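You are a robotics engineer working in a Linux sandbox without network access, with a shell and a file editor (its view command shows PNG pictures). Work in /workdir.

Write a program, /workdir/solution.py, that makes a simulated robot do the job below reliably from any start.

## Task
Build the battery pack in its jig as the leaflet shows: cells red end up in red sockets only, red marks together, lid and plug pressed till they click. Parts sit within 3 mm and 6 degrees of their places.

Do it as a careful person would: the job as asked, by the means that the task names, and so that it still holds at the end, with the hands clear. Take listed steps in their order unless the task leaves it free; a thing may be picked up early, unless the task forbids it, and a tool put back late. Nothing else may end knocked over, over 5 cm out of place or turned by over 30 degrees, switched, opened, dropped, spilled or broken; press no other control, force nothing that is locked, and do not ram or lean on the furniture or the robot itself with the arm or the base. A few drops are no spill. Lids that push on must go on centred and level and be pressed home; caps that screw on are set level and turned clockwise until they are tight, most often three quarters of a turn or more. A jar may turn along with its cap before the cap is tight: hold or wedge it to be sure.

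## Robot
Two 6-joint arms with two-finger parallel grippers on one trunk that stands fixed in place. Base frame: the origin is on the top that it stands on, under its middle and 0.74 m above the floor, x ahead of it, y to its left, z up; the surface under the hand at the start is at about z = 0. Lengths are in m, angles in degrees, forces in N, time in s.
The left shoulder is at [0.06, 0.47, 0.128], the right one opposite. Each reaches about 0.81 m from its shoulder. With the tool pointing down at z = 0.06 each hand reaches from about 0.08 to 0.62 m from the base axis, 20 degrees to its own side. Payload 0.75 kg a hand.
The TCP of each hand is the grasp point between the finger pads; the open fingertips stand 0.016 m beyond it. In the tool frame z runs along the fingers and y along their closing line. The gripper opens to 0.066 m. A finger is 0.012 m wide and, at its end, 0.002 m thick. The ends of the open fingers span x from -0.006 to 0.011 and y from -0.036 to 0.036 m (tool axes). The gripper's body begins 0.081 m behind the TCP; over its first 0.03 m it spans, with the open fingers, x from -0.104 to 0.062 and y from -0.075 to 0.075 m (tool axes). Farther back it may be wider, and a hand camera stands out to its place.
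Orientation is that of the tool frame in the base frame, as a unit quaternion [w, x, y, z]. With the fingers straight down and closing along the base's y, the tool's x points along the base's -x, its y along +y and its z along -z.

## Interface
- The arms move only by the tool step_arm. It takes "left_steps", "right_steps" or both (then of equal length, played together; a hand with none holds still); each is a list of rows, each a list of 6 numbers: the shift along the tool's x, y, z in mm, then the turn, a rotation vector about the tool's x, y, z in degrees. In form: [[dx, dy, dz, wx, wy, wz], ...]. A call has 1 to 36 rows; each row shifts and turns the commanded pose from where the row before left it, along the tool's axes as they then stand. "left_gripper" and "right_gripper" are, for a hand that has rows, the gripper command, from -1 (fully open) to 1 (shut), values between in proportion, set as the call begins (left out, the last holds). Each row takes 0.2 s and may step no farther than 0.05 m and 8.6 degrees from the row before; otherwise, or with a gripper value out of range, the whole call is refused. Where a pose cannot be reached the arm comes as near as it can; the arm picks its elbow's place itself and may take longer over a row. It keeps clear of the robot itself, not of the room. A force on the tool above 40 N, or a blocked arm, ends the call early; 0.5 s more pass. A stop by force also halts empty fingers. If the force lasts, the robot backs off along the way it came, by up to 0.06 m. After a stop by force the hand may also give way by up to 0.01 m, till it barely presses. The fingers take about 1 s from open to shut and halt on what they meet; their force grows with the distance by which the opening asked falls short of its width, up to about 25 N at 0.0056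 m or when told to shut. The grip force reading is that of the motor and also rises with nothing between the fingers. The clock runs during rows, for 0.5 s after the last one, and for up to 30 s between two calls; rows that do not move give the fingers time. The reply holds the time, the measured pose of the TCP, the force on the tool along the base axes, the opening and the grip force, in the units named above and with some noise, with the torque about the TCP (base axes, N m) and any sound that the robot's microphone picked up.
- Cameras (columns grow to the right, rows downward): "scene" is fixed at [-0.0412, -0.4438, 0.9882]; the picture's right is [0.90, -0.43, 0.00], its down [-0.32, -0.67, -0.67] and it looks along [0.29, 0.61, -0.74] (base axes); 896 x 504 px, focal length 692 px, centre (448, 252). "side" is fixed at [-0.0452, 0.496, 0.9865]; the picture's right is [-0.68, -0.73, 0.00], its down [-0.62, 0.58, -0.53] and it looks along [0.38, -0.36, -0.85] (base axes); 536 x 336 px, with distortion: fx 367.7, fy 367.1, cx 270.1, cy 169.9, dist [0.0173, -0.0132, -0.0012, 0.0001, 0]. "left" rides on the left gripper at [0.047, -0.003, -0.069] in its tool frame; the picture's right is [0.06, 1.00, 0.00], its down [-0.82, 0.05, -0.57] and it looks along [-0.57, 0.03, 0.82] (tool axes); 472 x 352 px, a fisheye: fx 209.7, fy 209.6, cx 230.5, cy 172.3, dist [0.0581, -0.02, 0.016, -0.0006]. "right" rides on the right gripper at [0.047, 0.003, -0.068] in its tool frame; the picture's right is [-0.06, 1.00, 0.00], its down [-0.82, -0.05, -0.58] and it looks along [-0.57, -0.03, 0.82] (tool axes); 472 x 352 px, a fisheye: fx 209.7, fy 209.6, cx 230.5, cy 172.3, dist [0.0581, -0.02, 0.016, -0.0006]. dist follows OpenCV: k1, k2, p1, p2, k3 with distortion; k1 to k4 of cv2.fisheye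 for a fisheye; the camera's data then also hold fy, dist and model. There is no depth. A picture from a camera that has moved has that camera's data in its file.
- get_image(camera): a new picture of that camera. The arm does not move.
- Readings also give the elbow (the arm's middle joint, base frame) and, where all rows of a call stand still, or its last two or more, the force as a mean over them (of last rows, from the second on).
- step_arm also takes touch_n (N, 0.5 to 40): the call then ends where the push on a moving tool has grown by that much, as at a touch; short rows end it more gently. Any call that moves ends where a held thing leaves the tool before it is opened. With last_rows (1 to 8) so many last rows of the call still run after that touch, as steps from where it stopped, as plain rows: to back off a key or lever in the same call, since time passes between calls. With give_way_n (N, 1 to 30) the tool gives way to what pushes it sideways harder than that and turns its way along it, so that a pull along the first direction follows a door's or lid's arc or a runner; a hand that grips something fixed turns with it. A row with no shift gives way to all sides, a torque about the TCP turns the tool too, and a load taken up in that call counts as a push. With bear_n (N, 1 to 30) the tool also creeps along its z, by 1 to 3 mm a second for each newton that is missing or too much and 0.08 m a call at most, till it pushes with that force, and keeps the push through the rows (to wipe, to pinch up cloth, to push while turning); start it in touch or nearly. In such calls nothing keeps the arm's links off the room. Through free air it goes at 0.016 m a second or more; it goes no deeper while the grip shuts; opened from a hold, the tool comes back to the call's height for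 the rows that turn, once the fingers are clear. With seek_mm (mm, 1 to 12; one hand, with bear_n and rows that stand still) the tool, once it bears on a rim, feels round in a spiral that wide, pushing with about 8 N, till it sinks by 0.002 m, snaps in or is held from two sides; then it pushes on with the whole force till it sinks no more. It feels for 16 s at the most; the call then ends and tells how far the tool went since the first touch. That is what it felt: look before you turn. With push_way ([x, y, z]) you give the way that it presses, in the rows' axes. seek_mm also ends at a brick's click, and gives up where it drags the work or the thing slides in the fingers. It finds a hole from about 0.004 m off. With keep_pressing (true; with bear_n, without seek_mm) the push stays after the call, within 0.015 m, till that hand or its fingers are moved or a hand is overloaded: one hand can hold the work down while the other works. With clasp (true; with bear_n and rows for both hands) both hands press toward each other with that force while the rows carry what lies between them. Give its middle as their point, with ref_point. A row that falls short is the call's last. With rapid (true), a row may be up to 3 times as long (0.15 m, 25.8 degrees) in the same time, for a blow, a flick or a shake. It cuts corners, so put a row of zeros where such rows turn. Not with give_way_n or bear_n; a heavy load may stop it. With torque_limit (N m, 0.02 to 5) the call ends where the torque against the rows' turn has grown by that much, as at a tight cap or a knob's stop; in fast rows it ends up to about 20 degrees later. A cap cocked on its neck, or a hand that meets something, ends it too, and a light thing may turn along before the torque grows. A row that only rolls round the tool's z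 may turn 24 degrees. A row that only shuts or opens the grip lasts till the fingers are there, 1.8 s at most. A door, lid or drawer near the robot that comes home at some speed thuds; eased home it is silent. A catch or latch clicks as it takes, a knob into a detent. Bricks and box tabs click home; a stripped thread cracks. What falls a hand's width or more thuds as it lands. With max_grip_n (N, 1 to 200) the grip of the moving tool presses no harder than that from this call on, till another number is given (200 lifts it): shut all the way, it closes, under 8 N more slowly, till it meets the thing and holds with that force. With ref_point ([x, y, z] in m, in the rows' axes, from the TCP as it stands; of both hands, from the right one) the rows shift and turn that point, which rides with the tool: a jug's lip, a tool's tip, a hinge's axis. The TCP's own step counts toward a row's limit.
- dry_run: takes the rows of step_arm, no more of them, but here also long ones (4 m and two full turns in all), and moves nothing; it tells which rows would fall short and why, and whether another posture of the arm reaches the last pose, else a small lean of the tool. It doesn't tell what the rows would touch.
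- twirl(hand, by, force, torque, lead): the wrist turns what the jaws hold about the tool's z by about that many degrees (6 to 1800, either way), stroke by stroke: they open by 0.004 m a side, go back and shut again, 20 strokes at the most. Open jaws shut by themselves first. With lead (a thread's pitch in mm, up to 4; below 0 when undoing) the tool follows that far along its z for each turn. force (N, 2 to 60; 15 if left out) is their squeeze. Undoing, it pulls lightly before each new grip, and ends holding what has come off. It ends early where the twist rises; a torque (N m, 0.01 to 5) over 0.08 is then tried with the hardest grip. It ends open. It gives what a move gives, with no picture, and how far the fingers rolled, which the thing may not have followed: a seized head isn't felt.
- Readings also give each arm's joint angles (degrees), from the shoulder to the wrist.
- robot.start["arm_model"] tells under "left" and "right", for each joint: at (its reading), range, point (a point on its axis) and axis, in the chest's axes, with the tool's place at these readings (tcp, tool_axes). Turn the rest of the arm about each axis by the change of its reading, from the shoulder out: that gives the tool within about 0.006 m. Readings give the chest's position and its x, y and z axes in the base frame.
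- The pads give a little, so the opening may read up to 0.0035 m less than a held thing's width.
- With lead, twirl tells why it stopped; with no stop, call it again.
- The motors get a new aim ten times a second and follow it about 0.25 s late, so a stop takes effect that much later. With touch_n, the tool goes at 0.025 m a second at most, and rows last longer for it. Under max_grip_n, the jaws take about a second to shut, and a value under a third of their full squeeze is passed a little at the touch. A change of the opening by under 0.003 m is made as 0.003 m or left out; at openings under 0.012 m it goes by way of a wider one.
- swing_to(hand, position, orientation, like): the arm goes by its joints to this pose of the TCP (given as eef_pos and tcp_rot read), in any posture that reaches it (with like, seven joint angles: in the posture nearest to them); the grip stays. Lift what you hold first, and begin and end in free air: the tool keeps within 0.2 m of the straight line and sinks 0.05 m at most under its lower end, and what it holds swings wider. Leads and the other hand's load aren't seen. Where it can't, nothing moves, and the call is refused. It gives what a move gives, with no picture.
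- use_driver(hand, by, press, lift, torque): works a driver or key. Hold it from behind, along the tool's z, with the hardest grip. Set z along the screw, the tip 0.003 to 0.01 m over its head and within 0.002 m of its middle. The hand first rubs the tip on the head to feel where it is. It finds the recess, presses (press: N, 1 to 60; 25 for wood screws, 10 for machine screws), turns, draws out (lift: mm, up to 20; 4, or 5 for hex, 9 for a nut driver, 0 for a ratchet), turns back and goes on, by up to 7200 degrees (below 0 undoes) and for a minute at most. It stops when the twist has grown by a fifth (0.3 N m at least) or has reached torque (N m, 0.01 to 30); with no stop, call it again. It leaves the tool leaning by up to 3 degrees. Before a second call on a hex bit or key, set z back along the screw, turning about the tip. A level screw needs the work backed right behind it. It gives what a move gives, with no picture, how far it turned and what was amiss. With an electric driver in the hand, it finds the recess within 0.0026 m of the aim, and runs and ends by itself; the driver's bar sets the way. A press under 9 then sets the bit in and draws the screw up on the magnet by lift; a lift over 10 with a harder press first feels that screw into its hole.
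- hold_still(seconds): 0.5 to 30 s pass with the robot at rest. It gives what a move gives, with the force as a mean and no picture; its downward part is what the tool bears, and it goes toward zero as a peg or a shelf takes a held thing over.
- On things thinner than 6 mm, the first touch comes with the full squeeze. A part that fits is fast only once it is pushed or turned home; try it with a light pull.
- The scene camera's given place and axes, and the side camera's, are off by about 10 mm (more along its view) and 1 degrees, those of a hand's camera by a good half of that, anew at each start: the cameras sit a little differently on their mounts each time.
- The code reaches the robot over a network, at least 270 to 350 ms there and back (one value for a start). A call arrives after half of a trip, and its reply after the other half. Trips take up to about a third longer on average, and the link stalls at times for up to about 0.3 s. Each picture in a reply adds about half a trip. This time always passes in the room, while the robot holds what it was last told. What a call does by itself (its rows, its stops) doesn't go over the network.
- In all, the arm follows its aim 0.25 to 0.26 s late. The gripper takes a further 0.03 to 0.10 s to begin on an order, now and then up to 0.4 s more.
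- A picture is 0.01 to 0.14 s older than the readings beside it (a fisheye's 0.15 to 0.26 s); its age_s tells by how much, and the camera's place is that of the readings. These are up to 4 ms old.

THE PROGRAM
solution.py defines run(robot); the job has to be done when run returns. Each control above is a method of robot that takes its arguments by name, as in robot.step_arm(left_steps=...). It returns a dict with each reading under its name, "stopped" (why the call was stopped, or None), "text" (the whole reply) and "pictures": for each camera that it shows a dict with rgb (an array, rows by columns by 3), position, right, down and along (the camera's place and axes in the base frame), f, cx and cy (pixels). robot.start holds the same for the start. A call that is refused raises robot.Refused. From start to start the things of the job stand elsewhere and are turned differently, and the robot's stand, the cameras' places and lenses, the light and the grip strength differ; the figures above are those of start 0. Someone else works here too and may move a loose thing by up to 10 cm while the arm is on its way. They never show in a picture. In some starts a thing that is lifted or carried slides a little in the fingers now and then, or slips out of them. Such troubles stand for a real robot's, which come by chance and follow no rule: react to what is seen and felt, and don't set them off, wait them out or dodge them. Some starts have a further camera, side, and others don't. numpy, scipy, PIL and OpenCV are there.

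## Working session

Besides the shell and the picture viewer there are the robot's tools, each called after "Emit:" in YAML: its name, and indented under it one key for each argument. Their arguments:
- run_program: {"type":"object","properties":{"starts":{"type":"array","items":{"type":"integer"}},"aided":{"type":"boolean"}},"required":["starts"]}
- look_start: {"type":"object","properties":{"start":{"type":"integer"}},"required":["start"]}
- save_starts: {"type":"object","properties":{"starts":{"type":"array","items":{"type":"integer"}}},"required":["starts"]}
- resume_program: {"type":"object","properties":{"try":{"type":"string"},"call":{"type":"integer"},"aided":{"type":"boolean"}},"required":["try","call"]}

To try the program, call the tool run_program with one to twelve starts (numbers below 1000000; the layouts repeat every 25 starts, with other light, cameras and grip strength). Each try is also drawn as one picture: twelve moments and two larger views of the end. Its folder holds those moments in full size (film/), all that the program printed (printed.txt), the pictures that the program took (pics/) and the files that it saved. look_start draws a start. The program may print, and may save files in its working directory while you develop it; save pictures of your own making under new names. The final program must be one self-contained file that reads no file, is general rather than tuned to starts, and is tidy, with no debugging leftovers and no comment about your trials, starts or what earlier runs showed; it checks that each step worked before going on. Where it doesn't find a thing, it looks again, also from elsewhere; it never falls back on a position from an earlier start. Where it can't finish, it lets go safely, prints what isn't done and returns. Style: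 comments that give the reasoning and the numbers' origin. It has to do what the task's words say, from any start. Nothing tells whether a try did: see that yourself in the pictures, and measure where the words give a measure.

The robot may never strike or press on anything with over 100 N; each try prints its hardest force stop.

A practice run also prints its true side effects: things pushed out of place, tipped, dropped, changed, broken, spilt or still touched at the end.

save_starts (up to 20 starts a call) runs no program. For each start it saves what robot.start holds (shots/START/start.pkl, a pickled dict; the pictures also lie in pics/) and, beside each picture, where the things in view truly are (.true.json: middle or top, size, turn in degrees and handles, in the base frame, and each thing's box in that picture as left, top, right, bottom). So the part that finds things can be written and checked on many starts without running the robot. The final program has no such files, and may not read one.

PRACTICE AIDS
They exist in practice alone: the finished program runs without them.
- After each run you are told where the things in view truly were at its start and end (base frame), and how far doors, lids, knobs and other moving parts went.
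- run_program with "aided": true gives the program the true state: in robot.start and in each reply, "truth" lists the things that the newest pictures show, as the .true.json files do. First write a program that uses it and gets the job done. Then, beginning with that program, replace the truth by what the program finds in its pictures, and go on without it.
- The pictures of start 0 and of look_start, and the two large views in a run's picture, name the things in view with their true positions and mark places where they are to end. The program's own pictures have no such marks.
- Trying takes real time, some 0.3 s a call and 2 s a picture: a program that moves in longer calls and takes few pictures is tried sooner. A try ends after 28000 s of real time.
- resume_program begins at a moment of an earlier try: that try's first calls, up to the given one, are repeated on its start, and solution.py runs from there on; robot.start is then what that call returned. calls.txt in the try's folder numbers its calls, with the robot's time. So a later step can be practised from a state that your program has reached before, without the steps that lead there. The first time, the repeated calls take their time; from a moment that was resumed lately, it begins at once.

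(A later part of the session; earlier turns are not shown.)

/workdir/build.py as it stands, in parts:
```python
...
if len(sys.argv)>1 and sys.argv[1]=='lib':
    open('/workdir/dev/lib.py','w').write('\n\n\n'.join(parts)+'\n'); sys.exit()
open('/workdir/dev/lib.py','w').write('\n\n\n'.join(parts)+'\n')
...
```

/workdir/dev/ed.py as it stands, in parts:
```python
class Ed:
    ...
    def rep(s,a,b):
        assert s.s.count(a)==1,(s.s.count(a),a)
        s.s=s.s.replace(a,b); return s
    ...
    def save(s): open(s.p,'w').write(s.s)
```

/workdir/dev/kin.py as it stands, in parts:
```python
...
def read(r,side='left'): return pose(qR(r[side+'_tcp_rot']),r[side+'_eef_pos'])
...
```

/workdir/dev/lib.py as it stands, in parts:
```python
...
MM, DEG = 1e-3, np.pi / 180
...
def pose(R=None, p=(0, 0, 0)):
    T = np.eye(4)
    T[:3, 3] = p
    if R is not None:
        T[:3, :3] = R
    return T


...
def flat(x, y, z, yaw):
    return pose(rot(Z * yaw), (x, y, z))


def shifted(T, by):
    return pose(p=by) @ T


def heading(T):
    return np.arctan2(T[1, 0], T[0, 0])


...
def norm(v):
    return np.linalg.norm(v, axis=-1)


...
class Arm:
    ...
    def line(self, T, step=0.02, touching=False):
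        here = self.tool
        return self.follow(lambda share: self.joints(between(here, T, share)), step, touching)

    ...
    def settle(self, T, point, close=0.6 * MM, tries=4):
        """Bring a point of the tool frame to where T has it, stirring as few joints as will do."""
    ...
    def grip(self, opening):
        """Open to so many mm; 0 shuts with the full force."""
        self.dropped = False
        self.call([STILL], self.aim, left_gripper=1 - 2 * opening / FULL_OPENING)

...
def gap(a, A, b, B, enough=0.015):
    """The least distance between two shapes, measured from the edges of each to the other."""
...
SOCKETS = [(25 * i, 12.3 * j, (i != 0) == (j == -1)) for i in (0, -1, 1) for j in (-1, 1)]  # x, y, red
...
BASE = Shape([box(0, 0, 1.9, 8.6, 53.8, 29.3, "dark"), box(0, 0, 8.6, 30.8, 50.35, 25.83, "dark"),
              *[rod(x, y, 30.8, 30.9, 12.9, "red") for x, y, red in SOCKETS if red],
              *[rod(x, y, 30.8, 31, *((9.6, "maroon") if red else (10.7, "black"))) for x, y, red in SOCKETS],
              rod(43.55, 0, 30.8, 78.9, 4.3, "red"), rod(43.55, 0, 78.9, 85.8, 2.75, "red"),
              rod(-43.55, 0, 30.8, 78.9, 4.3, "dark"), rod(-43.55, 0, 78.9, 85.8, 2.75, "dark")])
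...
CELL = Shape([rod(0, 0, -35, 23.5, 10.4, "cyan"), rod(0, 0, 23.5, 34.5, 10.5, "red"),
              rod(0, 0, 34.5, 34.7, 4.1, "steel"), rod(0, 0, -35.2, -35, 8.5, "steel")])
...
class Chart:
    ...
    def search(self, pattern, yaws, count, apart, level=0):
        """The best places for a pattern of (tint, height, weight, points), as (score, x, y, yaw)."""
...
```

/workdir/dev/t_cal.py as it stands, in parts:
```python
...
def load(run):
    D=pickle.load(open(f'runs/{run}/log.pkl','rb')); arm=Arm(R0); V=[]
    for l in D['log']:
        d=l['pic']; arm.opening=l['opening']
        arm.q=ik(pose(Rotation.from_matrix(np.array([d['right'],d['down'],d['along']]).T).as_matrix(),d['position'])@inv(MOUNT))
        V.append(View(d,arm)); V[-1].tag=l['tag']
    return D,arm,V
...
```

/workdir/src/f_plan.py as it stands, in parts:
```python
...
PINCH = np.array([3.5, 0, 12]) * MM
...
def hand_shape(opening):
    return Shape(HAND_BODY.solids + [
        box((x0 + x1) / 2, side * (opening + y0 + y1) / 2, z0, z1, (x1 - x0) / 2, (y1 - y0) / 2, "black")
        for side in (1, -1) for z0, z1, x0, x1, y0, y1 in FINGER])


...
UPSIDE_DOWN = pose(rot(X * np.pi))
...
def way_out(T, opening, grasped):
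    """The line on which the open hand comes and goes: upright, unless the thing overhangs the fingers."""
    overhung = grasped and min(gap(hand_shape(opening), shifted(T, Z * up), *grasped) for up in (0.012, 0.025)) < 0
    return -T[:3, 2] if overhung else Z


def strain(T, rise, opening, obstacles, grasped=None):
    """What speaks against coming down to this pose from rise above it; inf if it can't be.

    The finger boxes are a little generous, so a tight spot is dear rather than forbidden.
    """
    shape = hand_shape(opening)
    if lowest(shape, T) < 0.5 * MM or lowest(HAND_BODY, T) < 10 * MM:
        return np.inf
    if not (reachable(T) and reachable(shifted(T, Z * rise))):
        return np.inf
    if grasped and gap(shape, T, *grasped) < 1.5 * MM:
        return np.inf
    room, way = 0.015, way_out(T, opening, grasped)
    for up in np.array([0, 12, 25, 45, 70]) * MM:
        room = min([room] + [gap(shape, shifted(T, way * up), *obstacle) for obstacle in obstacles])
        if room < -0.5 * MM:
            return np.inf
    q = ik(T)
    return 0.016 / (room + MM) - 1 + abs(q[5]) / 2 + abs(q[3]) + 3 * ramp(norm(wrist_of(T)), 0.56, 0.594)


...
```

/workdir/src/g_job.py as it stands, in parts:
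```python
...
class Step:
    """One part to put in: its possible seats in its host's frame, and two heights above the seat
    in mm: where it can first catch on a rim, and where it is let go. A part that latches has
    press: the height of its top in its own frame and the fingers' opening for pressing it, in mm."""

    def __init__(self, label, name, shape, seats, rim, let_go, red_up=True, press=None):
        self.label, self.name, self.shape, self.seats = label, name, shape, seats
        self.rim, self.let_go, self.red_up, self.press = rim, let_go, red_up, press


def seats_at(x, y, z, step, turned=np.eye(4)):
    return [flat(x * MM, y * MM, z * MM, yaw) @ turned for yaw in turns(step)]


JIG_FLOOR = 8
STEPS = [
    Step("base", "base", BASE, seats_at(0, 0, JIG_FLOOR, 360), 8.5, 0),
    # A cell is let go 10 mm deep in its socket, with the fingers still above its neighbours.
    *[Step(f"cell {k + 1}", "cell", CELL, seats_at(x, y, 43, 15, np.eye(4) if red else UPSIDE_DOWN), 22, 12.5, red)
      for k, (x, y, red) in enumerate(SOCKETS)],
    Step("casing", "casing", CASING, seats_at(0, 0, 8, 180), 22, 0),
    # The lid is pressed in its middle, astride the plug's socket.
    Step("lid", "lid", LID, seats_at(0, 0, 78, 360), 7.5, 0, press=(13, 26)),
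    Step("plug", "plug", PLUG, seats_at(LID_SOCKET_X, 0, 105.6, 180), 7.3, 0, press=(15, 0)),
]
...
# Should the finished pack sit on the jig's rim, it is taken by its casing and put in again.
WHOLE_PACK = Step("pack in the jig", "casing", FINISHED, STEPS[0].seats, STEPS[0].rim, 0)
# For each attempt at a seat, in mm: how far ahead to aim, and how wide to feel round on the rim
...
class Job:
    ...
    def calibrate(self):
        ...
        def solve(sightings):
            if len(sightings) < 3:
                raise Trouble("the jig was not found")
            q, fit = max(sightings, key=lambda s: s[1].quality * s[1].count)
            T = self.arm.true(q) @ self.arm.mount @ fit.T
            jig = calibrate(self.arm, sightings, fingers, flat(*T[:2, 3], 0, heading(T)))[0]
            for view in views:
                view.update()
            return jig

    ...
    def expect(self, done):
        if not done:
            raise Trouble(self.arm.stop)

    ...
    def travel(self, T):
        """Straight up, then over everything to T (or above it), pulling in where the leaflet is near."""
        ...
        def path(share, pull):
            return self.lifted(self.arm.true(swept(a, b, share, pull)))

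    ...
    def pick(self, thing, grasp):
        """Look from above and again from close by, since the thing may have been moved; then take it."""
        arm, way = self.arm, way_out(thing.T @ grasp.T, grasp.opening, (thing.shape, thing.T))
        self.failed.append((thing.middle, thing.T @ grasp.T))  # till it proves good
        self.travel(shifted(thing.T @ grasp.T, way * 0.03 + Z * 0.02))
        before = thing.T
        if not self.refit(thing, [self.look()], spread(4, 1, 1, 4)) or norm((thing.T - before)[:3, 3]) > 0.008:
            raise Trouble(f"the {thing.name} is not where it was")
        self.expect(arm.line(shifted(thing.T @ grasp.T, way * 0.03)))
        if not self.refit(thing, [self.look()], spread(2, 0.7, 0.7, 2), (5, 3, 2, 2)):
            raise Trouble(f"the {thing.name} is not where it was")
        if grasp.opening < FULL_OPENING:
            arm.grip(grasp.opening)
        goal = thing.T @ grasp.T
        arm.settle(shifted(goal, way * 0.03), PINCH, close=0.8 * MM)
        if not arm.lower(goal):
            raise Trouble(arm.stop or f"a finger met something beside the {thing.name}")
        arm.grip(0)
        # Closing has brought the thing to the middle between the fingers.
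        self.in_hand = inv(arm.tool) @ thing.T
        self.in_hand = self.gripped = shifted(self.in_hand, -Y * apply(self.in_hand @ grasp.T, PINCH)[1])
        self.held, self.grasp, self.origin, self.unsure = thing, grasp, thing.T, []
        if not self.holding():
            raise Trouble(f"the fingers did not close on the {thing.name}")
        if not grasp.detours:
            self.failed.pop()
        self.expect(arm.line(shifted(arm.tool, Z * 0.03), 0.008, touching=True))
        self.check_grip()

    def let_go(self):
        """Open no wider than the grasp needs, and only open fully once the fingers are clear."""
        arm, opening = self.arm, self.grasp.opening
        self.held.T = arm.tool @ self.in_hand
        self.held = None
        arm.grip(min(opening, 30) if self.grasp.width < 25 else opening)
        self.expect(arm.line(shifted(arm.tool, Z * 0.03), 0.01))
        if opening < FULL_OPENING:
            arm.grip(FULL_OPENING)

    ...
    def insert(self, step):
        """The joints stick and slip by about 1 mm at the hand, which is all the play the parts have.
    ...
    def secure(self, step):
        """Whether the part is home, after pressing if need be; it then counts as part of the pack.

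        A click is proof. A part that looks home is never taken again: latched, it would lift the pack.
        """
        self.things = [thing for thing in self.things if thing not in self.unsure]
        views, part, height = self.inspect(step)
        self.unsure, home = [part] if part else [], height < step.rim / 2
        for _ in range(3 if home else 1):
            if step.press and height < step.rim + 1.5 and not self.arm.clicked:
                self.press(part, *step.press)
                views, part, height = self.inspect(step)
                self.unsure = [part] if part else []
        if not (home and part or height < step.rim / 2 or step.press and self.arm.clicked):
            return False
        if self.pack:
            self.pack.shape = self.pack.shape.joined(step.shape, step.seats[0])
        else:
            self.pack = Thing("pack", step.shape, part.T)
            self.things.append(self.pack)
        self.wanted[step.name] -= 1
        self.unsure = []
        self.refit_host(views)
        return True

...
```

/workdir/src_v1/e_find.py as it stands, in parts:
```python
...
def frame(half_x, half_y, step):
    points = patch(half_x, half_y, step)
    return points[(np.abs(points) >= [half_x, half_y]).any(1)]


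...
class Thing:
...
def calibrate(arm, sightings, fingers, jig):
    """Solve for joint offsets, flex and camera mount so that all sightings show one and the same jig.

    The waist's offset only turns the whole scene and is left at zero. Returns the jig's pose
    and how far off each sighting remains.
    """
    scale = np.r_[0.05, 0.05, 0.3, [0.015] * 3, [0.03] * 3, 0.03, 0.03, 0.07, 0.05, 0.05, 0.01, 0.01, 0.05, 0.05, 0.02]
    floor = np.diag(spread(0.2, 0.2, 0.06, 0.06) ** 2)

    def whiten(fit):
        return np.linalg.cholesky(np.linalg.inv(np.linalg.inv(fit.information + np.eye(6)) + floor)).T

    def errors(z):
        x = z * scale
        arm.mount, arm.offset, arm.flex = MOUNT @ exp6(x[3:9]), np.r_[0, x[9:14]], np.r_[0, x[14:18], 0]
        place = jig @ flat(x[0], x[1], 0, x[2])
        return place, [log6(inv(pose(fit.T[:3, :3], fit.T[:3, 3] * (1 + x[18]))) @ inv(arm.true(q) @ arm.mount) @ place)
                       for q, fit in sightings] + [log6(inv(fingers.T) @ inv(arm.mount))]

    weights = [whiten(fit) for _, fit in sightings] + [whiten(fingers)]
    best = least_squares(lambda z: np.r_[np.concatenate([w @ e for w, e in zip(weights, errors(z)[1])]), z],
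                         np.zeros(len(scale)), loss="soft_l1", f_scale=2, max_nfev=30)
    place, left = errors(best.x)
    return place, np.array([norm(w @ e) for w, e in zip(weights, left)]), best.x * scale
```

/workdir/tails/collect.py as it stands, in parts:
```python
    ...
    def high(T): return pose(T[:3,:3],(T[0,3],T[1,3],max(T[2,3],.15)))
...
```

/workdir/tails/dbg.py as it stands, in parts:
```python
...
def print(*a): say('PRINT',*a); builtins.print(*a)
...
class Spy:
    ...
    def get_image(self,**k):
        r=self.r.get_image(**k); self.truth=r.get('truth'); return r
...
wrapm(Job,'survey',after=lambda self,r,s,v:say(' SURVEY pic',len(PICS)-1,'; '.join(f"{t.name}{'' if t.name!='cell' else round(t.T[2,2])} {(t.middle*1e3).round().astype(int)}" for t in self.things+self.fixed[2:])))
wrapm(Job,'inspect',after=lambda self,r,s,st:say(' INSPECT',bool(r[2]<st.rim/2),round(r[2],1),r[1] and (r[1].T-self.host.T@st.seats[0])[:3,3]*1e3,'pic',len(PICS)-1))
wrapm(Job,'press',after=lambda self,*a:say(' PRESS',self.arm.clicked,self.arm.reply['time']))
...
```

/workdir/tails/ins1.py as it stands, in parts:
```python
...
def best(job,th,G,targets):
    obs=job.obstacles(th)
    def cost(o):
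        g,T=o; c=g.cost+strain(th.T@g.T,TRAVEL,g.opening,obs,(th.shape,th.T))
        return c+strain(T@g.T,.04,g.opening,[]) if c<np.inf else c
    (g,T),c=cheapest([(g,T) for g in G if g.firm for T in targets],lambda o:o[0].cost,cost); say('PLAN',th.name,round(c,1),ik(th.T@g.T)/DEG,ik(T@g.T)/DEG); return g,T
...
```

```bash
cd /workdir && cat > /tmp/e1.py <<'E'
import sys; sys.path.insert(0,'/workdir/dev')
from ed import Ed
e=Ed('src/f_plan.py')
e.rep('''    """The line on which the open hand comes and goes: upright, unless the thing overhangs the fingers."""
    overhung = grasped and min(gap(hand_shape(opening), shifted(T, Z * up), *grasped) for up in (0.012, 0.025)) < 0
    return -T[:3, 2] if overhung else Z
''','''    """The shift that takes the open hand clear: 30 mm up or, if the thing overhangs the fingers, 55 mm back."""
    overhung = grasped and min(gap(hand_shape(opening), shifted(T, Z * up), *grasped) for up in (0.012, 0.025)) < 0
    return -T[:3, 2] * 0.055 if overhung else Z * 0.03
''')
e.rep('''    for up in np.array([0, 12, 25, 45, 70]) * MM:
''','''    for up in np.array([0, 12, 25, 45, 70]) * MM / norm(way):
''')
e.save()
e=Ed('src/g_job.py')
e.rep("self.travel(shifted(thing.T @ grasp.T, way * 0.03 + Z * 0.02))","self.travel(shifted(thing.T @ grasp.T, way + Z * 0.02))")
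e.rep("self.expect(arm.line(shifted(thing.T @ grasp.T, way * 0.03)))","self.expect(arm.line(shifted(thing.T @ grasp.T, way)))")
e.rep("arm.settle(shifted(goal, way * 0.03), PINCH, close=0.8 * MM)","arm.settle(shifted(goal, way), PINCH, close=0.8 * MM)")
e.rep('''        arm, opening = self.arm, self.grasp.opening
        self.held.T = arm.tool @ self.in_hand
        self.held = None
        arm.grip(min(opening, 30) if self.grasp.width < 25 else opening)
        self.expect(arm.line(shifted(arm.tool, Z * 0.03), 0.01))
''','''        arm, thing, self.held = self.arm, self.held, None
        opening = min(self.grasp.opening, 30) if self.grasp.width < 25 else self.grasp.opening
        thing.T = arm.tool @ self.in_hand
        arm.grip(opening)
        way = way_out(arm.tool, opening, (thing.shape, thing.T)) if self.grasp.detours else Z * 0.03
        self.expect(arm.line(shifted(arm.tool, way), 0.01))
''')
e.rep('''    """One part to put in: its possible seats in its host's frame, and two heights above the seat
    in mm: where it can first catch on a rim, and where it is let go. A part that latches has
    press: the height of its top in its own frame and the fingers' opening for pressing it, in mm."""

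    def __init__(self, label, name, shape, seats, rim, let_go, red_up=True, press=None):
        self.label, self.name, self.shape, self.seats = label, name, shape, seats
        self.rim, self.let_go, self.red_up, self.press = rim, let_go, red_up, press
''','''    """One part to put in, with its possible seats in its host's frame.

    Three heights above the seat, in mm: it first catches on a rim, it is let go, and it looks home.
    A part that latches has press: its top in its own frame and the fingers' opening for it, in mm.
    """

    def __init__(self, label, name, shape, seats, rim, let_go=0, home=None, red_up=True, press=None):
        self.label, self.name, self.shape, self.seats = label, name, shape, seats
        self.rim, self.let_go, self.home = rim, let_go, home or rim / 2
        self.red_up, self.press = red_up, press
''')
e.rep('''    Step("base", "base", BASE, seats_at(0, 0, JIG_FLOOR, 360), 8.5, 0),
''','''    # The base's flange lies level with the jig's rim; their edges merge, so it may look 4.5 mm high.
    Step("base", "base", BASE, seats_at(0, 0, JIG_FLOOR, 360), 8.5, home=6),
''')
e.rep('''    *[Step(f"cell {k + 1}", "cell", CELL, seats_at(x, y, 43, 15, np.eye(4) if red else UPSIDE_DOWN), 22, 12.5, red)
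      for k, (x, y, red) in enumerate(SOCKETS)],
''','''    *[Step(f"cell {k + 1}", "cell", CELL, seats_at(x, y, 43, 15, np.eye(4) if red else UPSIDE_DOWN), 22,
           let_go=12.5, red_up=red) for k, (x, y, red) in enumerate(SOCKETS)],
''')
e.rep("seats_at(0, 0, 8, 180), 22, 0),","seats_at(0, 0, 8, 180), 22),")
e.rep("7.5, 0, press=","7.5, press=")
e.rep("7.3, 0, press=","7.3, press=")
e.rep("STEPS[0].seats, STEPS[0].rim, 0)","STEPS[0].seats, STEPS[0].rim)")
e.rep("[part] if part else [], height < step.rim / 2","[part] if part else [], height < step.home")
e.rep("if not (home and part or height < step.rim / 2 or","if not (home and part or height < step.home or")
e.rep("flat(*T[:2, 3], 0, heading(T)))[0]\n","flat(*T[:2, 3], 0, heading(T)))\n")
e.save()
e=Ed('src/e_find.py')
e.rep('''    The waist's offset only turns the whole scene and is left at zero. Returns the jig's pose
    and how far off each sighting remains.
''','''    The waist's offset only turns the whole scene and is left at zero. Returns the jig's pose.
''')
e.rep('''    place, left = errors(best.x)
    return place, np.array([norm(w @ e) for w, e in zip(weights, left)]), best.x * scale''','''    return errors(best.x)[0]''')
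e.save()
e=Ed('tails/dbg.py'); e.rep("bool(r[2]<st.rim/2)","bool(r[2]<st.home)"); e.save()
E
python /tmp/e1.py && python build.py dbg f3 drop && cat tails/f3.py && (time python dev/t_job3.py 1 12 2>&1 | tail -15)
```

```text
FORCE={'casing':(.35,.6)}
[201.  34.] 0.46 -107 1s * c17 w60 t30; ->[220  40]; * c11 w3 t50; ->[200  40]
[508. 126.] 0.56 -11 1s * c17 w60 t30; ->[480 180]; * c11 w3 t60; ->[480 180]
[421.  -7.] 0.6 -101 1s * c10 w3 t60; ->[480 160]
[153. 248.] 0.24 -72 0s * c10 w3 t50; ->[180 260]
[206. 170.] 0.33 -95 0s * c10 w3 t50; ->[240 180]
[180. 114.] 0.38 124 0s * c11 w3 t60; ->[160  80]
[488. 238.] 0.49 -102 0s * c10 w3 t60; ->[480 260]
[218. 217.] 0.3 -136 0s * c11 w3 t50; ->[240 200]
[145. 237.] 0.25 39 1s * c17 w60 t30; ->[160 240]; * c12 w3 t50; ->[160 240]
[162. 168.] 0.32 119 0s * c11 w3 t50; ->[160 140]
[199. 299.] 0.22 49 1s * c17 w60 t30; ->[180 260]; * c10 w3 t50; ->[180 260]
[149.  33.] 0.45 -96 1s * c17 w60 t30; ->[200  40]; * c11 w3 t50; ->[160  40]
real	0m7.390s
user	0m7.452s
sys	0m0.087s
```

Emit:
run_program:
  starts: [49,66,69,70]
  aided: true

```text
start 49: the program ran to its end; ended at 1174 s after 729 calls; force stops 0; side effects: none; picture: runs/029_start49/film.png
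truly, at the start (base frame, m): pack base middle [0.142, 0.211, 0.043], turned 10.0 degrees; pack cell middle [0.243, 0.243, 0.035], turned -171.0 degrees; pack cell middle [0.233, 0.419, 0.04], turned -82.0 degrees; pack cell middle [0.284, 0.426, 0.04], turned -82.0 degrees; pack cell middle [0.291, 0.378, 0.04], turned -82.0 degrees; pack cell middle [0.496, 0.283, 0.035], turned -45.0 degrees; pack cell middle [0.336, 0.433, 0.04], turned -82.0 degrees; pack casing middle [0.474, 0.049, 0.035], turned 63.0 degrees; contact lid middle [0.27, 0.033, 0.01], turned -104.0 degrees; safety plug middle [0.472, 0.412, 0.011], turned 119.0 degrees; cell stand middle [0.287, 0.402, 0.011], turned -82.0 degrees; motor arm middle [0.387, -0.273, 0.018], turned -89.0 degrees; motor arm middle [0.458, -0.273, 0.018], turned -86.0 degrees; motor arm middle [0.315, -0.273, 0.018], turned -93.0 degrees; plug stand middle [0.456, 0.437, 0.007], turned -62.0 degrees; leaflet middle [0.679, -0.505, 0.133], turned -90.0 degrees
truly, at the end (base frame, m): pack base middle [0.36, 0.215, 0.051], turned -90.0 degrees; pack cell middle [0.348, 0.239, 0.051], turned 147.0 degrees; pack cell middle [0.348, 0.215, 0.051], turned -114.0 degrees; pack cell middle [0.347, 0.189, 0.051], turned -109.0 degrees; pack cell middle [0.372, 0.19, 0.051], turned 170.0 degrees; pack cell middle [0.373, 0.215, 0.051], turned -13.0 degrees; pack cell middle [0.373, 0.239, 0.051], turned -125.0 degrees; pack casing middle [0.36, 0.214, 0.051], turned -90.0 degrees; contact lid middle [0.36, 0.215, 0.097], turned -90.0 degrees; safety plug middle [0.361, 0.226, 0.113], turned 90.0 degrees; motor arm middle [0.387, -0.273, 0.018], turned -89.0 degrees; motor arm middle [0.458, -0.273, 0.018], turned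 -86.0 degrees; cell stand middle [0.287, 0.402, 0.011], turned -82.0 degrees; motor arm middle [0.315, -0.273, 0.018], turned -93.0 degrees; leaflet middle [0.679, -0.505, 0.133], turned -90.0 degrees; motor arm middle [0.252, -0.273, 0.018], turned -88.0 degrees
casing: the held thing left the tool
casing: a finger met something beside the casing
plug: the fingers did not close on the plug
The battery pack is built.

start 66: the program ran to its end; ended at 1135 s after 686 calls; force stops 0; side effects: none; picture: runs/029_start66/film.png
truly, at the start (base frame, m): pack base middle [0.17, 0.215, 0.043], turned 124.0 degrees; pack cell middle [0.298, 0.082, 0.035], turned 0.0 degrees; pack cell middle [0.245, 0.412, 0.04], turned -93.0 degrees; pack cell middle [0.272, 0.489, 0.035], turned 127.0 degrees; pack cell middle [0.295, 0.362, 0.04], turned -93.0 degrees; pack cell middle [0.479, 0.202, 0.035], turned -151.0 degrees; pack cell middle [0.349, 0.407, 0.04], turned -93.0 degrees; pack casing middle [0.508, 0.109, 0.035], turned -130.0 degrees; contact lid middle [0.381, 0.007, 0.01], turned 105.0 degrees; safety plug middle [0.531, 0.342, 0.007], turned -28.0 degrees; motor arm middle [0.387, -0.273, 0.018], turned -89.0 degrees; motor arm middle [0.458, -0.273, 0.018], turned -86.0 degrees; cell stand middle [0.296, 0.386, 0.011], turned -93.0 degrees; motor arm middle [0.315, -0.273, 0.018], turned -93.0 degrees; leaflet middle [0.679, -0.505, 0.133], turned -90.0 degrees; motor arm middle [0.252, -0.273, 0.018], turned -88.0 degrees
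truly, at the end (base frame, m): pack base middle [0.36, 0.215, 0.051], turned -91.0 degrees; pack cell middle [0.372, 0.215, 0.051], turned 56.0 degrees; pack cell middle [0.347, 0.215, 0.051], turned -123.0 degrees; pack cell middle [0.348, 0.19, 0.051], turned 50.0 degrees; pack cell middle [0.372, 0.19, 0.051], turned 167.0 degrees; pack cell middle [0.348, 0.24, 0.051], turned 146.0 degrees; pack cell middle [0.372, 0.24, 0.051], turned -124.0 degrees; pack casing middle [0.36, 0.215, 0.051], turned -91.0 degrees; contact lid middle [0.36, 0.215, 0.098], turned -91.0 degrees; safety plug middle [0.361, 0.226, 0.116], turned 87.0 degrees; cell stand middle [0.296, 0.386, 0.011], turned -93.0 degrees; motor arm middle [0.387, -0.273, 0.018], turned -89.0 degrees; motor arm middle [0.458, -0.273, 0.018], turned -86.0 degrees; plug stand middle [0.485, 0.375, 0.007], turned -90.0 degrees; motor arm middle [0.315, -0.273, 0.018], turned -93.0 degrees; leaflet middle [0.679, -0.505, 0.133], turned -90.0 degrees
casing: the held thing left the tool
casing: the casing is not where it was
The battery pack is built.

start 69: the program ran to its end; ended at 1109 s after 683 calls; force stops 0; side effects: none; picture: runs/029_start69/film.png
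truly, at the start (base frame, m): pack base middle [0.142, 0.039, 0.043], turned 100.0 degrees; pack cell middle [0.202, 0.299, 0.035], turned -177.0 degrees; pack cell middle [0.284, 0.412, 0.04], turned -80.0 degrees; pack cell middle [0.473, 0.504, 0.035], turned -121.0 degrees; pack cell middle [0.343, 0.374, 0.04], turned -80.0 degrees; pack cell middle [0.395, 0.384, 0.04], turned -80.0 degrees; pack cell middle [0.386, 0.431, 0.04], turned -80.0 degrees; pack casing middle [0.237, 0.099, 0.035], turned -98.0 degrees; contact lid middle [0.383, 0.013, 0.01], turned 77.0 degrees; safety plug middle [0.469, 0.432, 0.007], turned -109.0 degrees; cell stand middle [0.339, 0.398, 0.011], turned -80.0 degrees; motor arm middle [0.387, -0.273, 0.018], turned -89.0 degrees; motor arm middle [0.458, -0.273, 0.018], turned -86.0 degrees; motor arm middle [0.315, -0.273, 0.018], turned -93.0 degrees; plug stand middle [0.485, 0.375, 0.007], turned -90.0 degrees; leaflet middle [0.679, -0.505, 0.133], turned -90.0 degrees
truly, at the end (base frame, m): pack base middle [0.361, 0.214, 0.051], turned -90.0 degrees; pack cell middle [0.348, 0.24, 0.051], turned 147.0 degrees; pack cell middle [0.348, 0.215, 0.051], turned -109.0 degrees; pack cell middle [0.372, 0.215, 0.051], turned -124.0 degrees; pack cell middle [0.373, 0.24, 0.051], turned -104.0 degrees; pack cell middle [0.348, 0.189, 0.051], turned -108.0 degrees; pack cell middle [0.372, 0.19, 0.051], turned 147.0 degrees; pack casing middle [0.36, 0.215, 0.051], turned -90.0 degrees; contact lid middle [0.361, 0.214, 0.097], turned -90.0 degrees; safety plug middle [0.36, 0.227, 0.113], turned 90.0 degrees; cell stand middle [0.339, 0.398, 0.011], turned -80.0 degrees; motor arm middle [0.387, -0.273, 0.018], turned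 -89.0 degrees; leaflet middle [0.622, 0.183, 0.133], turned -91.0 degrees; motor arm middle [0.458, -0.273, 0.018], turned -86.0 degrees; plug stand middle [0.485, 0.375, 0.007], turned -90.0 degrees; motor arm middle [0.315, -0.273, 0.018], turned -93.0 degrees
casing: the held thing left the tool
The battery pack is built.

start 70: the program ran to its end; ended at 1149 s after 690 calls; force stops 0; side effects: none; picture: runs/029_start70/film.png
truly, at the start (base frame, m): pack base middle [0.162, 0.141, 0.043], turned -88.0 degrees; pack cell middle [0.192, 0.294, 0.035], turned 132.0 degrees; pack cell middle [0.256, 0.399, 0.04], turned -92.0 degrees; pack cell middle [0.205, 0.486, 0.035], turned 90.0 degrees; pack cell middle [0.306, 0.349, 0.04], turned -92.0 degrees; pack cell middle [0.358, 0.347, 0.04], turned -92.0 degrees; pack cell middle [0.36, 0.395, 0.04], turned -92.0 degrees; pack casing middle [0.457, 0.252, 0.035], turned 157.0 degrees; contact lid middle [0.283, 0.015, 0.01], turned -80.0 degrees; safety plug middle [0.427, 0.439, 0.007], turned 24.0 degrees; flight controller middle [0.305, -0.14, 0.005], turned -104.0 degrees; speed controller middle [0.225, -0.14, 0.005], turned -82.0 degrees; flight camera middle [0.375, -0.141, 0.013], turned -78.0 degrees; cell stand middle [0.307, 0.373, 0.011], turned -92.0 degrees; plug stand middle [0.435, 0.375, 0.007], turned -90.0 degrees; click-in battery middle [0.465, -0.17, 0.015], turned -95.0 degrees
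truly, at the end (base frame, m): pack base middle [0.311, 0.214, 0.051], turned -90.0 degrees; pack cell middle [0.298, 0.239, 0.051], turned 100.0 degrees; pack cell middle [0.322, 0.24, 0.051], turned -125.0 degrees; pack cell middle [0.323, 0.215, 0.051], turned 89.0 degrees; pack cell middle [0.298, 0.215, 0.051], turned -105.0 degrees; pack cell middle [0.298, 0.189, 0.051], turned -108.0 degrees; pack cell middle [0.322, 0.19, 0.051], turned -169.0 degrees; pack casing middle [0.311, 0.214, 0.051], turned 90.0 degrees; contact lid middle [0.311, 0.214, 0.097], turned -90.0 degrees; safety plug middle [0.31, 0.226, 0.113], turned 89.0 degrees; cell stand middle [0.307, 0.373, 0.011], turned -92.0 degrees; motor arm middle [0.337, -0.273, 0.018], turned -89.0 degrees; motor arm middle [0.265, -0.273, 0.018], turned -93.0 degrees; plug stand middle [0.435, 0.375, 0.007], turned -90.0 degrees; motor arm middle [0.408, -0.273, 0.018], turned -86.0 degrees; motor arm middle [0.202, -0.273, 0.018], turned -88.0 degrees
base: the base is not where it was
casing: the held thing left the tool
casing: the fingers did not close on the casing
casing: a finger met something beside the casing
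The battery pack is built.
```

```bash
cd /workdir && ls runs/029_start66 runs/029_start66/film | head -40; sed -n '/STEP plug/,$p' runs/029_start66/log.txt | grep -v "   fit" | cut -c1-260
```

```text
runs/029_start66:
calls.txt
film
film.png
log.pkl
log.txt
pics
printed.txt
solution.py

runs/029_start66/film:
00_0s.png
01_38s.png
02_90s.png
03_134s.png
04_187s.png
05_260s.png
06_399s.png
07_548s.png
08_721s.png
09_844s.png
10_987s.png
11_1135s.png
STEP plug t 974.0
 SURVEY pic 150 jig [361 212   8]; pack [363 212  58]; cell stand [298 383  12]; plug stand [487 372   8]; plug [533 339   8]; leaflet [689 212 128]
 TRUTH MISSED pack casing [0.361, 0.215, 0.051] tilt 180 yaw -90.0 pic 150
 PICK plug [533.2 339.4   8. ] firm 21.9 30 tilt 30 cost 4.8 q [ -28.   33.   88.   34.   61. -108.]
  line [-0.6  1.4  9.6  0.1  0.5  0.5] -> [ 0.1  1.3  6.6 -0.1 -0.8  0.2] F [-3.2, 1.6, 10.4]
  call t1075.7 {'bear_n': 18, 'seek_mm': 2}  ['the left tool went since the first touch: [-0.0003, 0.0004, -0.0043]'] open 0.0208 F [-1.4, 3.7, 9.8] [ 0.1  0.7  2.2 -0.4 -1.4 -2.4]
 INSPECT False 3.7 [-0.3  0.4  3.5] pic 158
  call t1112.0 {}  ['heard: snap'] open 0.0 F [3.5, -2.2, 9.0] 
 PRESS True 1117.0
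 INSPECT True 3.6 [0.5 0.1 3.5] pic 160
STEP pack in the jig t 1122.8
 INSPECT True 2.4 [-0.9  0.1  1.6] pic 162
PRINT The battery pack is built.
END t 1135.3 cpu 44
```

```bash
cd /workdir && python dev/summ.py 029 | sed -E 's/~\+[0-9]+s//g' | cut -c1-900
```

```text
start49 BUILT pre:0(Fpl) base:2 casing:1(Fca)[DROP forced0.44]![odd pack casing [0.367, 0.05, 0.041] tilt 13](Fca)<a finger met something beside the c>! lid:2s plug:1s<the fingers did not close on the pl>!(Fpl) pack in the jig:0 t 1173.5 cpu 48
start66 BUILT c1:1 c2:2 casing:1(Fca){thud'] o}[DROP forced0.58]![odd pack casing [0.517, 0.173, 0.03] tilt 90](Fca)[DROP +18s [lower, set_down]](Fca)<the casing is not where it was>![odd pack casing [0.485, 0.193, 0.035] tilt 180] lid:1[MISSED pack casing [0.36, 0.215, 0.051] tilt 180] plug:1s[MISSED pack casing [0.361, 0.215, 0.051] tilt 180]!P pack in the jig:0 t 1135.3 cpu 44
start69 BUILT base:1(Fba) c2:1 casing:1{thud'] o}[DROP forced0.50]![odd pack casing [0.171, 0.119, 0.03] tilt 90](Fca) lid:1P plug:1s(Fpl) pack in the jig:0 t 1108.8 cpu 41
start70 BUILT base:1<the base is not where it was>! c1:1 c4:1 casing:1{thud'] o}[DROP forced0.45]![odd pack casing [0.401, 0.236, 0.042] tilt 16]<the fingers did not close on the ca>![odd pack casing [0.424, 0.249, 0.039] tilt 8]<a finger met something beside the c>! lid:1P pack in the jig:0 t 1148.9 cpu 54
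```

```bash
cd /workdir && cat > dev/plugend.py <<'E'
import glob,pickle,sys,re,numpy as np
for d in sorted(sum((glob.glob(f'runs/{r}_*') for r in sys.argv[1:]),[])):
    try: L=pickle.load(open(d+'/log.pkl','rb'))
    except Exception: continue
    last={}
    for p in L['pics']:
        for t in p.get('truth') or []: last[t['name']]=t
    txt=open(d+'/log.txt').read()
    if 'STEP plug' not in txt or 'safety plug' not in last: continue
    s=txt[txt.index('STEP plug'):]
    ev=[]
    for l in s.split('\n'):
        if 'STEP pack' in l: break
        if 'snap' in l: ev.append('SNAP'+('(seek)' if 'bear_n' in l else '')+' F'+re.search(r'F \[(.*?)\]',l)[1].split(',')[2])
        elif 'bear_n' in l: ev.append('seek')
        if 'PRESS' in l: ev.append('P')
        if 'INSPECT' in l: ev.append('I'+l.split()[2])
    pl,li=last['safety plug'],last['contact lid']
    print(d[5:],pl['centre'],'tilt',pl['tilt'],'yaw',pl['yaw'],'lid',li['centre'][2],li['tilt'],' '.join(ev))
    del L
E
python dev/plugend.py 021 022 023 024 025 026 027 028 029
```

```text
021_start12 [0.36, 0.226, 0.113] tilt 2 yaw 89.0 lid 0.097 0 SNAP(seek) F 2.1 I7.0
021_start16 [0.36, 0.227, 0.113] tilt 2 yaw 89.0 lid 0.097 0 SNAP(seek) F 3.0 Iinf
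021_start22 [0.36, 0.226, 0.114] tilt 2 yaw 90.0 lid 0.098 0 SNAP(seek) F 0.3 I1.7
021_start23 [0.36, 0.227, 0.113] tilt 2 yaw 90.0 lid 0.097 0 SNAP(seek) F 1.5 I1.9
021_start24 [0.36, 0.226, 0.113] tilt 2 yaw 90.0 lid 0.097 0 SNAP(seek) F 4.3 I0.2
022_start13 [0.359, 0.228, 0.12] tilt 3 yaw 91.0 lid 0.1 4 Iinf Iinf Iinf seek seek SNAP F -6.9 I8.0
023_start26 [0.492, 0.378, 0.128] tilt 92 yaw 161.0 lid 0.098 0 Iinf Iinf Iinf Iinf Iinf Iinf Iinf
023_start30 [0.361, 0.227, 0.115] tilt 1 yaw 91.0 lid 0.098 0 Iinf SNAP(seek) F 2.7 I1.4
023_start38 [0.359, 0.227, 0.113] tilt 2 yaw -91.0 lid 0.097 0 Iinf SNAP(seek) F 1.5 I3.9
023_start47 [0.36, 0.227, 0.113] tilt 2 yaw -89.0 lid 0.097 0 Iinf SNAP(seek) F 0.5 I0.1
024_start26 [0.31, 0.226, 0.113] tilt 1 yaw 88.0 lid 0.097 0 Iinf SNAP(seek) F 2.7 I2.0
024_start41 [0.557, 0.215, 0.011] tilt 90 yaw 111.0 lid 0.097 0 I-7.4 P Iinf
024_start43 [0.36, 0.227, 0.113] tilt 1 yaw -90.0 lid 0.097 0 Iinf SNAP(seek) F 0.7 I1.5
024_start45 [0.311, 0.227, 0.113] tilt 3 yaw 88.0 lid 0.097 0 Iinf SNAP(seek) F 1.5 I1.4
025_start42 [0.361, 0.226, 0.114] tilt 2 yaw 90.0 lid 0.098 0 SNAP(seek) F 2.2 I1.3
025_start46 [0.361, 0.227, 0.114] tilt 2 yaw 90.0 lid 0.098 0 SNAP(seek) F 2.2 I4.6
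026_start50 [0.361, 0.226, 0.113] tilt 1 yaw 90.0 lid 0.097 0 SNAP(seek) F 2.2 I0.8
026_start51 [0.311, 0.226, 0.114] tilt 4 yaw 90.0 lid 0.097 0 Iinf SNAP(seek) F 3.0 I1.1
026_start52 [0.361, 0.227, 0.114] tilt 1 yaw 92.0 lid 0.098 0 SNAP(seek) F 2.8 I2.4
026_start53 [0.361, 0.228, 0.114] tilt 2 yaw 92.0 lid 0.098 0 SNAP(seek) F 1.8 I1.8
026_start54 [0.36, 0.227, 0.113] tilt 2 yaw 90.0 lid 0.097 0 SNAP(seek) F 1.6 I0.6
026_start55 [0.361, 0.226, 0.113] tilt 0 yaw 91.0 lid 0.097 0 SNAP(seek) F -0.3 I2.5
026_start56 [0.36, 0.227, 0.115] tilt 3 yaw 88.0 lid 0.098 0 SNAP(seek) F 2.1 I1.1
026_start57 [0.36, 0.227, 0.113] tilt 2 yaw 90.0 lid 0.097 0 SNAP(seek) F 3.3 I0.7
027_start58 [0.361, 0.227, 0.113] tilt 1 yaw 90.0 lid 0.097 0 SNAP(seek) F 0.9 I2.1
027_start59 [0.31, 0.227, 0.113] tilt 2 yaw 89.0 lid 0.097 0 SNAP(seek) F 1.1 I0.6
027_start60 [0.361, 0.227, 0.114] tilt 1 yaw 89.0 lid 0.098 0 SNAP(seek) F 3.4 I2.7
027_start61 [0.26, 0.227, 0.113] tilt 2 yaw 90.0 lid 0.097 0 SNAP(seek) F 0.1 I2.1
027_start62 [0.36, 0.226, 0.113] tilt 3 yaw 92.0 lid 0.097 0 SNAP(seek) F 2.2 I0.9
027_start63 [0.361, 0.226, 0.113] tilt 1 yaw 89.0 lid 0.097 0 SNAP(seek) F -0.3 I0.6
027_start64 [0.26, 0.227, 0.113] tilt 1 yaw -90.0 lid 0.097 0 SNAP(seek) F 2.3 I2.6
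027_start65 [0.36, 0.227, 0.113] tilt 2 yaw 90.0 lid 0.097 0 SNAP(seek) F 1.2 I1.0
028_start48 [0.36, 0.227, 0.113] tilt 2 yaw 90.0 lid 0.097 0 SNAP(seek) F 1.4 I0.3
028_start67 [0.36, 0.227, 0.113] tilt 1 yaw 89.0 lid 0.097 0 SNAP(seek) F 2.3 I2.2
028_start68 [0.36, 0.226, 0.113] tilt 3 yaw 89.0 lid 0.097 0 SNAP(seek) F 1.9 I4.2
029_start49 [0.361, 0.226, 0.113] tilt 2 yaw 90.0 lid 0.097 0 Iinf SNAP(seek) F 2.4 I0.2
029_start66 [0.361, 0.226, 0.116] tilt 3 yaw 87.0 lid 0.098 0 seek I3.7 SNAP F 9.0 P I3.6
029_start69 [0.36, 0.227, 0.113] tilt 2 yaw 90.0 lid 0.097 0 SNAP(seek) F 1.1 I2.1
029_start70 [0.31, 0.226, 0.113] tilt 1 yaw 89.0 lid 0.097 0 SNAP(seek) F 1.3 I2.3
```

```bash
cd /workdir && sed -n '/STEP casing/,/STEP lid/p' runs/029_start66/log.txt | cut -c1-230 | grep -v "^   fit casing pic.*q0\.[0-3]" | head -70; cat dev/show.py
```

```text
STEP casing t 575.9
 SURVEY pic 82 jig [361 212   8]; pack [362 213  52]; cell stand [298 383  12]; plug stand [487 372   7]; casing [509 106  36]; lid [382   5  11]; plug [533 339   8]; leaflet [689 212 128]
 PICK casing [509.  105.9  36. ] FETCH 3.2 19 tilt 20 cost 7.1 q [-44.  36.  68.   1.  56.  -4.]
   fit casing pic83 q0.93 n485 [ 0.2  0.5  1.   0.3 -0.1  0.3] at [509.1 106.    1. ]
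   fit casing pic84 q0.93 n497 [-0.   0.1 -0.2  0.  -0.   0.1] at [509.1 106.1   0.9]
   fit casing(held) pic85 q0.84 n411 [-0.2  0.5  0.1  0.2 -0.3  0.4] at [508.9 108.7  27.8]
   fit casing pic85 q0.85 n407 [-0.1  0.5  0.1  0.3 -0.3  0.4] at [508.9 108.8  27.8]
   fit casing pic85 q0.84 n409 [-0.1  0.5  6.1  0.3 -0.3  0.4] at [508.9 108.8  27.8]
   fit casing(held) pic86 q0.84 n407 [-0.2  0.6  0.2  0.4 -0.4  0.5] at [478.1 160.7 114.7]
   fit casing pic86 q0.83 n407 [-0.2  0.6  0.2  0.4 -0.4  0.6] at [478.2 160.7 114.7]
   fit casing pic86 q0.84 n408 [-0.2  0.6  6.2  0.4 -0.4  0.6] at [478.2 160.7 114.7]
 SETDOWN casing [480.3 159.2  36. ]
 PICK casing [480.3 159.2  36. ] firm 59.2 66 tilt 0 cost 0.7 q [-37.  37.  65.   0.  78.  83.]
   fit casing pic87 q0.93 n484 [ 0.4 -0.4  1.  -0.   0.  -0.2] at [480.7 158.9   1. ]
   fit casing pic88 q0.84 n585 [-0.1  0.  -0.3  0.   0.4 -0.3] at [480.7 158.9   0.7]
   fit casing(held) pic89 q0.80 n595 [ 0.5  0.7  0.2  0.   0.2 -0.1] at [479.4 160.   30.1]
   fit casing pic89 q0.80 n595 [ 0.4  0.7  0.3  0.1  0.2 -0.1] at [479.3 160.1  30.1]
   fit casing pic89 q0.80 n596 [ 0.4  0.7  6.3  0.1  0.2 -0.2] at [479.3 160.1  30.1]
  call t673.9 {'left_gripper': -1}  ['heard: thud'] open 0.066 F [5.8, -5.0, 1.9] [  6.4  -2.9 102.    0.1   0.1  -1.7]
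 DROP casing forced0.58 at [368.7 210.4 154.1]
PRINT casing: the held thing left the tool
 INSPECT False inf None pic 91
 SURVEY pic 100 jig [361 212   8]; pack [362 213  52]; cell stand [298 383  12]; plug stand [487 372   7]; lid [382   5  11]; plug [533 339   8]; casing [518 170  30]; leaflet [689 212 128]
 TRUTH odd pack casing [0.517, 0.173, 0.03] tilt 90 yaw -102.0 pic 100
 PICK casing [518.2 170.1  30.4] FETCH 60 66 tilt 31 cost 16.8 q [-38.  28.  90.  23.  36.  48.]
   fit casing pic101 q0.76 n274 [ 0.9  0.8  0.4  1.4  0.4 -0. ] at [483.8 178.4  30.2]
   fit casing pic102 q0.72 n364 [-0.2 -0.4 -0.3 -0.1 -0.   0. ] at [483.6 178.1  29.9]
   fit casing(held) pic103 q0.68 n340 [-1.9  1.2 -0.2 -0.2  0.5 -0.4] at [482.1 179.3  58.5]
   fit casing pic103 q0.68 n341 [-1.9  1.3 -0.3 -0.2  0.5 -0.5] at [482.1 179.4  58.5]
   fit casing pic103 q0.68 n341 [-1.9  1.3  5.7 -0.3  0.5 -0.4] at [482.1 179.4  58.5]
   fit casing(held) pic104 q0.58 n343 [-1.6 -1.4 -0.4 -0.5  0.1 -0.2] at [480.1 179.5 149.9]
   fit casing pic104 q0.58 n340 [-1.7 -1.4 -0.4 -0.6  0.1 -0.3] at [480.  179.5 149.9]
   fit casing pic104 q0.58 n340 [-1.7 -1.4  5.6 -0.6  0.  -0.3] at [480.  179.5 149.9]
 DROP casing +18s ['lower', 'set_down'] at [499.2 213.5  29. ]
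  call t758.9 {} stopped in row 4 (left hand): the held thing left the tool; the commanded pose is now the measured one  open 0.007 F [0.7, -0.3, 2.9] 
 SETDOWN casing [499.3 213.4  29.6]
 PICK casing [499.3 213.4  29.6] FETCH 3.2 19 tilt 50 cost 10.9 q [ -8.  39.  82. -45.  85. 127.]
PRINT casing: the casing is not where it was
 INSPECT False inf None pic 107
 SURVEY pic 116 jig [361 212   8]; pack [362 213  52]; cell stand [298 383  12]; plug stand [487 372   7]; casing [487 191  36]; lid [382   5  11]; plug [533 339   8]; leaflet [689 212 128]
 TRUTH odd pack casing [0.485, 0.193, 0.035] tilt 180 yaw -27.0 pic 116
 PICK casing [487.  190.8  36.3] firm 59.2 66 tilt 0 cost 0.1 q [-33.  35.  69.  -0.  76.  -6.]
   fit casing pic117 q0.87 n484 [-0.3  0.2  0.8  0.2  0.2  0. ] at [486.6 190.9   1.1]
   fit casing pic118 q0.85 n586 [ 0.2  0.  -0.4 -0.1 -0.   0.1] at [486.9 191.    0.6]
   fit casing(held) pic119 q0.77 n604 [-0.1 -0.1  0.4 -0.1 -0.2 -0.1] at [486.6 191.2  29.1]
   fit casing pic119 q0.77 n604 [-0.1 -0.1  0.4 -0.1 -0.1 -0.1] at [486.6 191.2  29.1]
   fit casing pic119 q0.77 n604 [-0.1 -0.1  6.4 -0.1 -0.1 -0.1] at [486.6 191.2  29.1]
   fit casing(held) pic120 q0.74 n604 [-0.2 -0.6 -0.1 -0.2  0.3 -0.1] at [362.  212.6 116.2]
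   fit casing pic120 q0.72 n606 [-0.3 -0.6 -0.2 -0.3  0.4 -0.1] at [361.9 212.6 116.2]
   fit casing pic120 q0.73 n605 [-0.3 -0.6  5.8 -0.3  0.4 -0.1] at [361.9 212.6 116.2]
   fit pack pic120 q0.59 n534 [-0.1  0.1  0.   0.   0.   0.1] at [362.1 213.4   8. ]
   fit casing(held) pic121 q0.72 n520 [ 0.1 -0.6 -0.1 -0.2  0.  -0.1] at [361.4 213.4  40.7]
   fit casing pic121 q0.70 n521 [ 0.1 -0.6 -0.2 -0.3  0.  -0.1] at [361.5 213.3  40.7]
   fit casing pic121 q0.70 n520 [ 0.1 -0.6  5.8 -0.3  0.  -0.1] at [361.5 213.3  40.7]
   fit pack pic121 q0.58 n768 [ 0.2 -0.1  0.  -0.   0.  -0.1] at [362.3 213.3   8. ]
  line [-0.2 -0.  24.2 -0.  -0.1  0.3] -> [ 0.2  0.3 16.4 -0.  -0.1 -0.2] F [1.0, -1.0, 1.2]
  line [ 0.2  0.3 16.4 -0.  -0.1 -0.2] -> [ 0.7  0.2  0.3 -0.1 -0.2 -0.8] F [-1.9, 1.8, 8.3]
   fit casing(held) pic122 q0.76 n427 [ 0.2 -0.8 -0.2 -0.4  0.1 -0.1] at [362.4 212.8  16.5]
   fit casing pic122 q0.74 n429 [ 0.2 -0.8 -0.2 -0.5  0.  -0.1] at [362.5 212.7  16.5]
   fit casing pic122 q0.75 n429 [ 0.2 -0.8  5.8 -0.5 -0.  -0.1] at [362.5 212.7  16.5]
   fit casing pic124 q0.93 n623 [-0.5 -0.3  1.3  0.1  0.7 -0.8] at [361.7 213.1  17.3]
   fit casing pic124 q0.92 n624 [-0.5 -0.3 -9.7  0.1  0.7 -0.8] at [361.7 213.1  17.4]
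   fit casing pic124 q0.92 n671 [ -1.9   0.  -20.4   0.4   1.9  -0.7] at [360.4 213.3  17.6]
 INSPECT True 1.8 [-0.5 -0.3  1.3] pic 124
   fit pack pic124 q0.68 n1688 [ 0.5 -0.5  0.1 -0.  -0.  -0.7] at [362.7 212.8   8.1]
STEP lid t 876.4
"""python dev/show.py RUN pic,pic,... [scale] [cols] [crop]  -> /tmp/s.png with the logged fits drawn"""
from t_cal import *
SH=dict(jig=JIG,base=BASE,casing=CASING,lid=LID,cell=CELL,plug=PLUG); SH['cell stand']=CELL_STAND; SH['plug stand']=PLUG_STAND
def loadrun(run):
    import glob
    D=pickle.load(open(sorted(glob.glob(f'/workdir/runs/{run}*/log.pkl'),key=len)[0],'rb')); arm=Arm(R0); arm.mount,arm.offset,arm.flex=D['cal']
    def view(i):
        p=D['pics'][i]; arm.q=p['q']; arm.opening=p['opening']; return View(p['pic'],arm)
    return D,arm,view
def shp(s): return SH[s] if isinstance(s,str) else Shape(s)
if __name__=='__main__':
    D,arm,view=loadrun(sys.argv[1]); sc=float(sys.argv[3]) if len(sys.argv)>3 else 1.5; cols=int(sys.argv[4]) if len(sys.argv)>4 else 2; crop=int(sys.argv[5]) if len(sys.argv)>5 else None
    ims=[]
    for i in map(int,sys.argv[2].split(',')):
        im=draw(view(i),[(shp(n),T,[(shp(m),U) for m,U in o]) for n,T,o,*_ in D['pics'][i]['fits']],sc=sc,crop=crop).copy()
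        cv2.putText(im,str(i),(5,20),0,.7,(255,255,0),2); ims.append(im)
    while len(ims)%cols: ims.append(ims[0]*0)
    cv2.imwrite('/tmp/s.png',np.vstack([np.hstack(ims[k:k+cols]) for k in range(0,len(ims),cols)])[...,::-1])
```

```bash
cd /workdir && grep -n "seek_mm" runs/029_start66/calls.txt | cut -c1-250 | tail -3; tail -45 runs/029_start66/calls.txt | cut -c1-120 | head -20
```

```text
642 1043.0 s step_arm
643 1044.5 s step_arm
644 1045.8 s step_arm
645 1047.3 s step_arm
646 1048.8 s step_arm
647 1050.2 s step_arm
648 1051.6 s step_arm
649 1051.9 s get_image
650 1053.4 s step_arm
651 1054.7 s step_arm
652 1055.9 s step_arm
653 1057.1 s step_arm
654 1058.7 s step_arm
655 1075.7 s step_arm
656 1076.0 s get_image
657 1077.8 s step_arm
658 1080.0 s step_arm
659 1081.6 s step_arm
660 1083.6 s step_arm
661 1089.2 s step_arm
```

```bash
cd /workdir && cat > solution.py <<'E'
import numpy as np
from scipy.spatial.transform import Rotation
def show(r):
    print(r['time'], r['stopped'], [l for l in r['text'].split('\n') if 'heard' in l or 'first touch' in l], r['left_ft_force'])
def truth(robot):
    r=robot.get_image(camera='left')
    print([(t['name'],t['centre'],t['tilt'],t['yaw']) for t in r['truth'] if t['name'] in('safety plug','contact lid')])
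def run(robot):
    r=robot.hold_still(seconds=0.5); truth(robot)
    w,x,y,z=r['left_tcp_rot']; R=Rotation.from_quat([x,y,z,w]).as_matrix()
    show(robot.step_arm(left_steps=[[0.]*6]*3,bear_n=18,seek_mm=2,push_way=[float(v) for v in -R[2]])); truth(robot)
E
```

```text
(no output)
```

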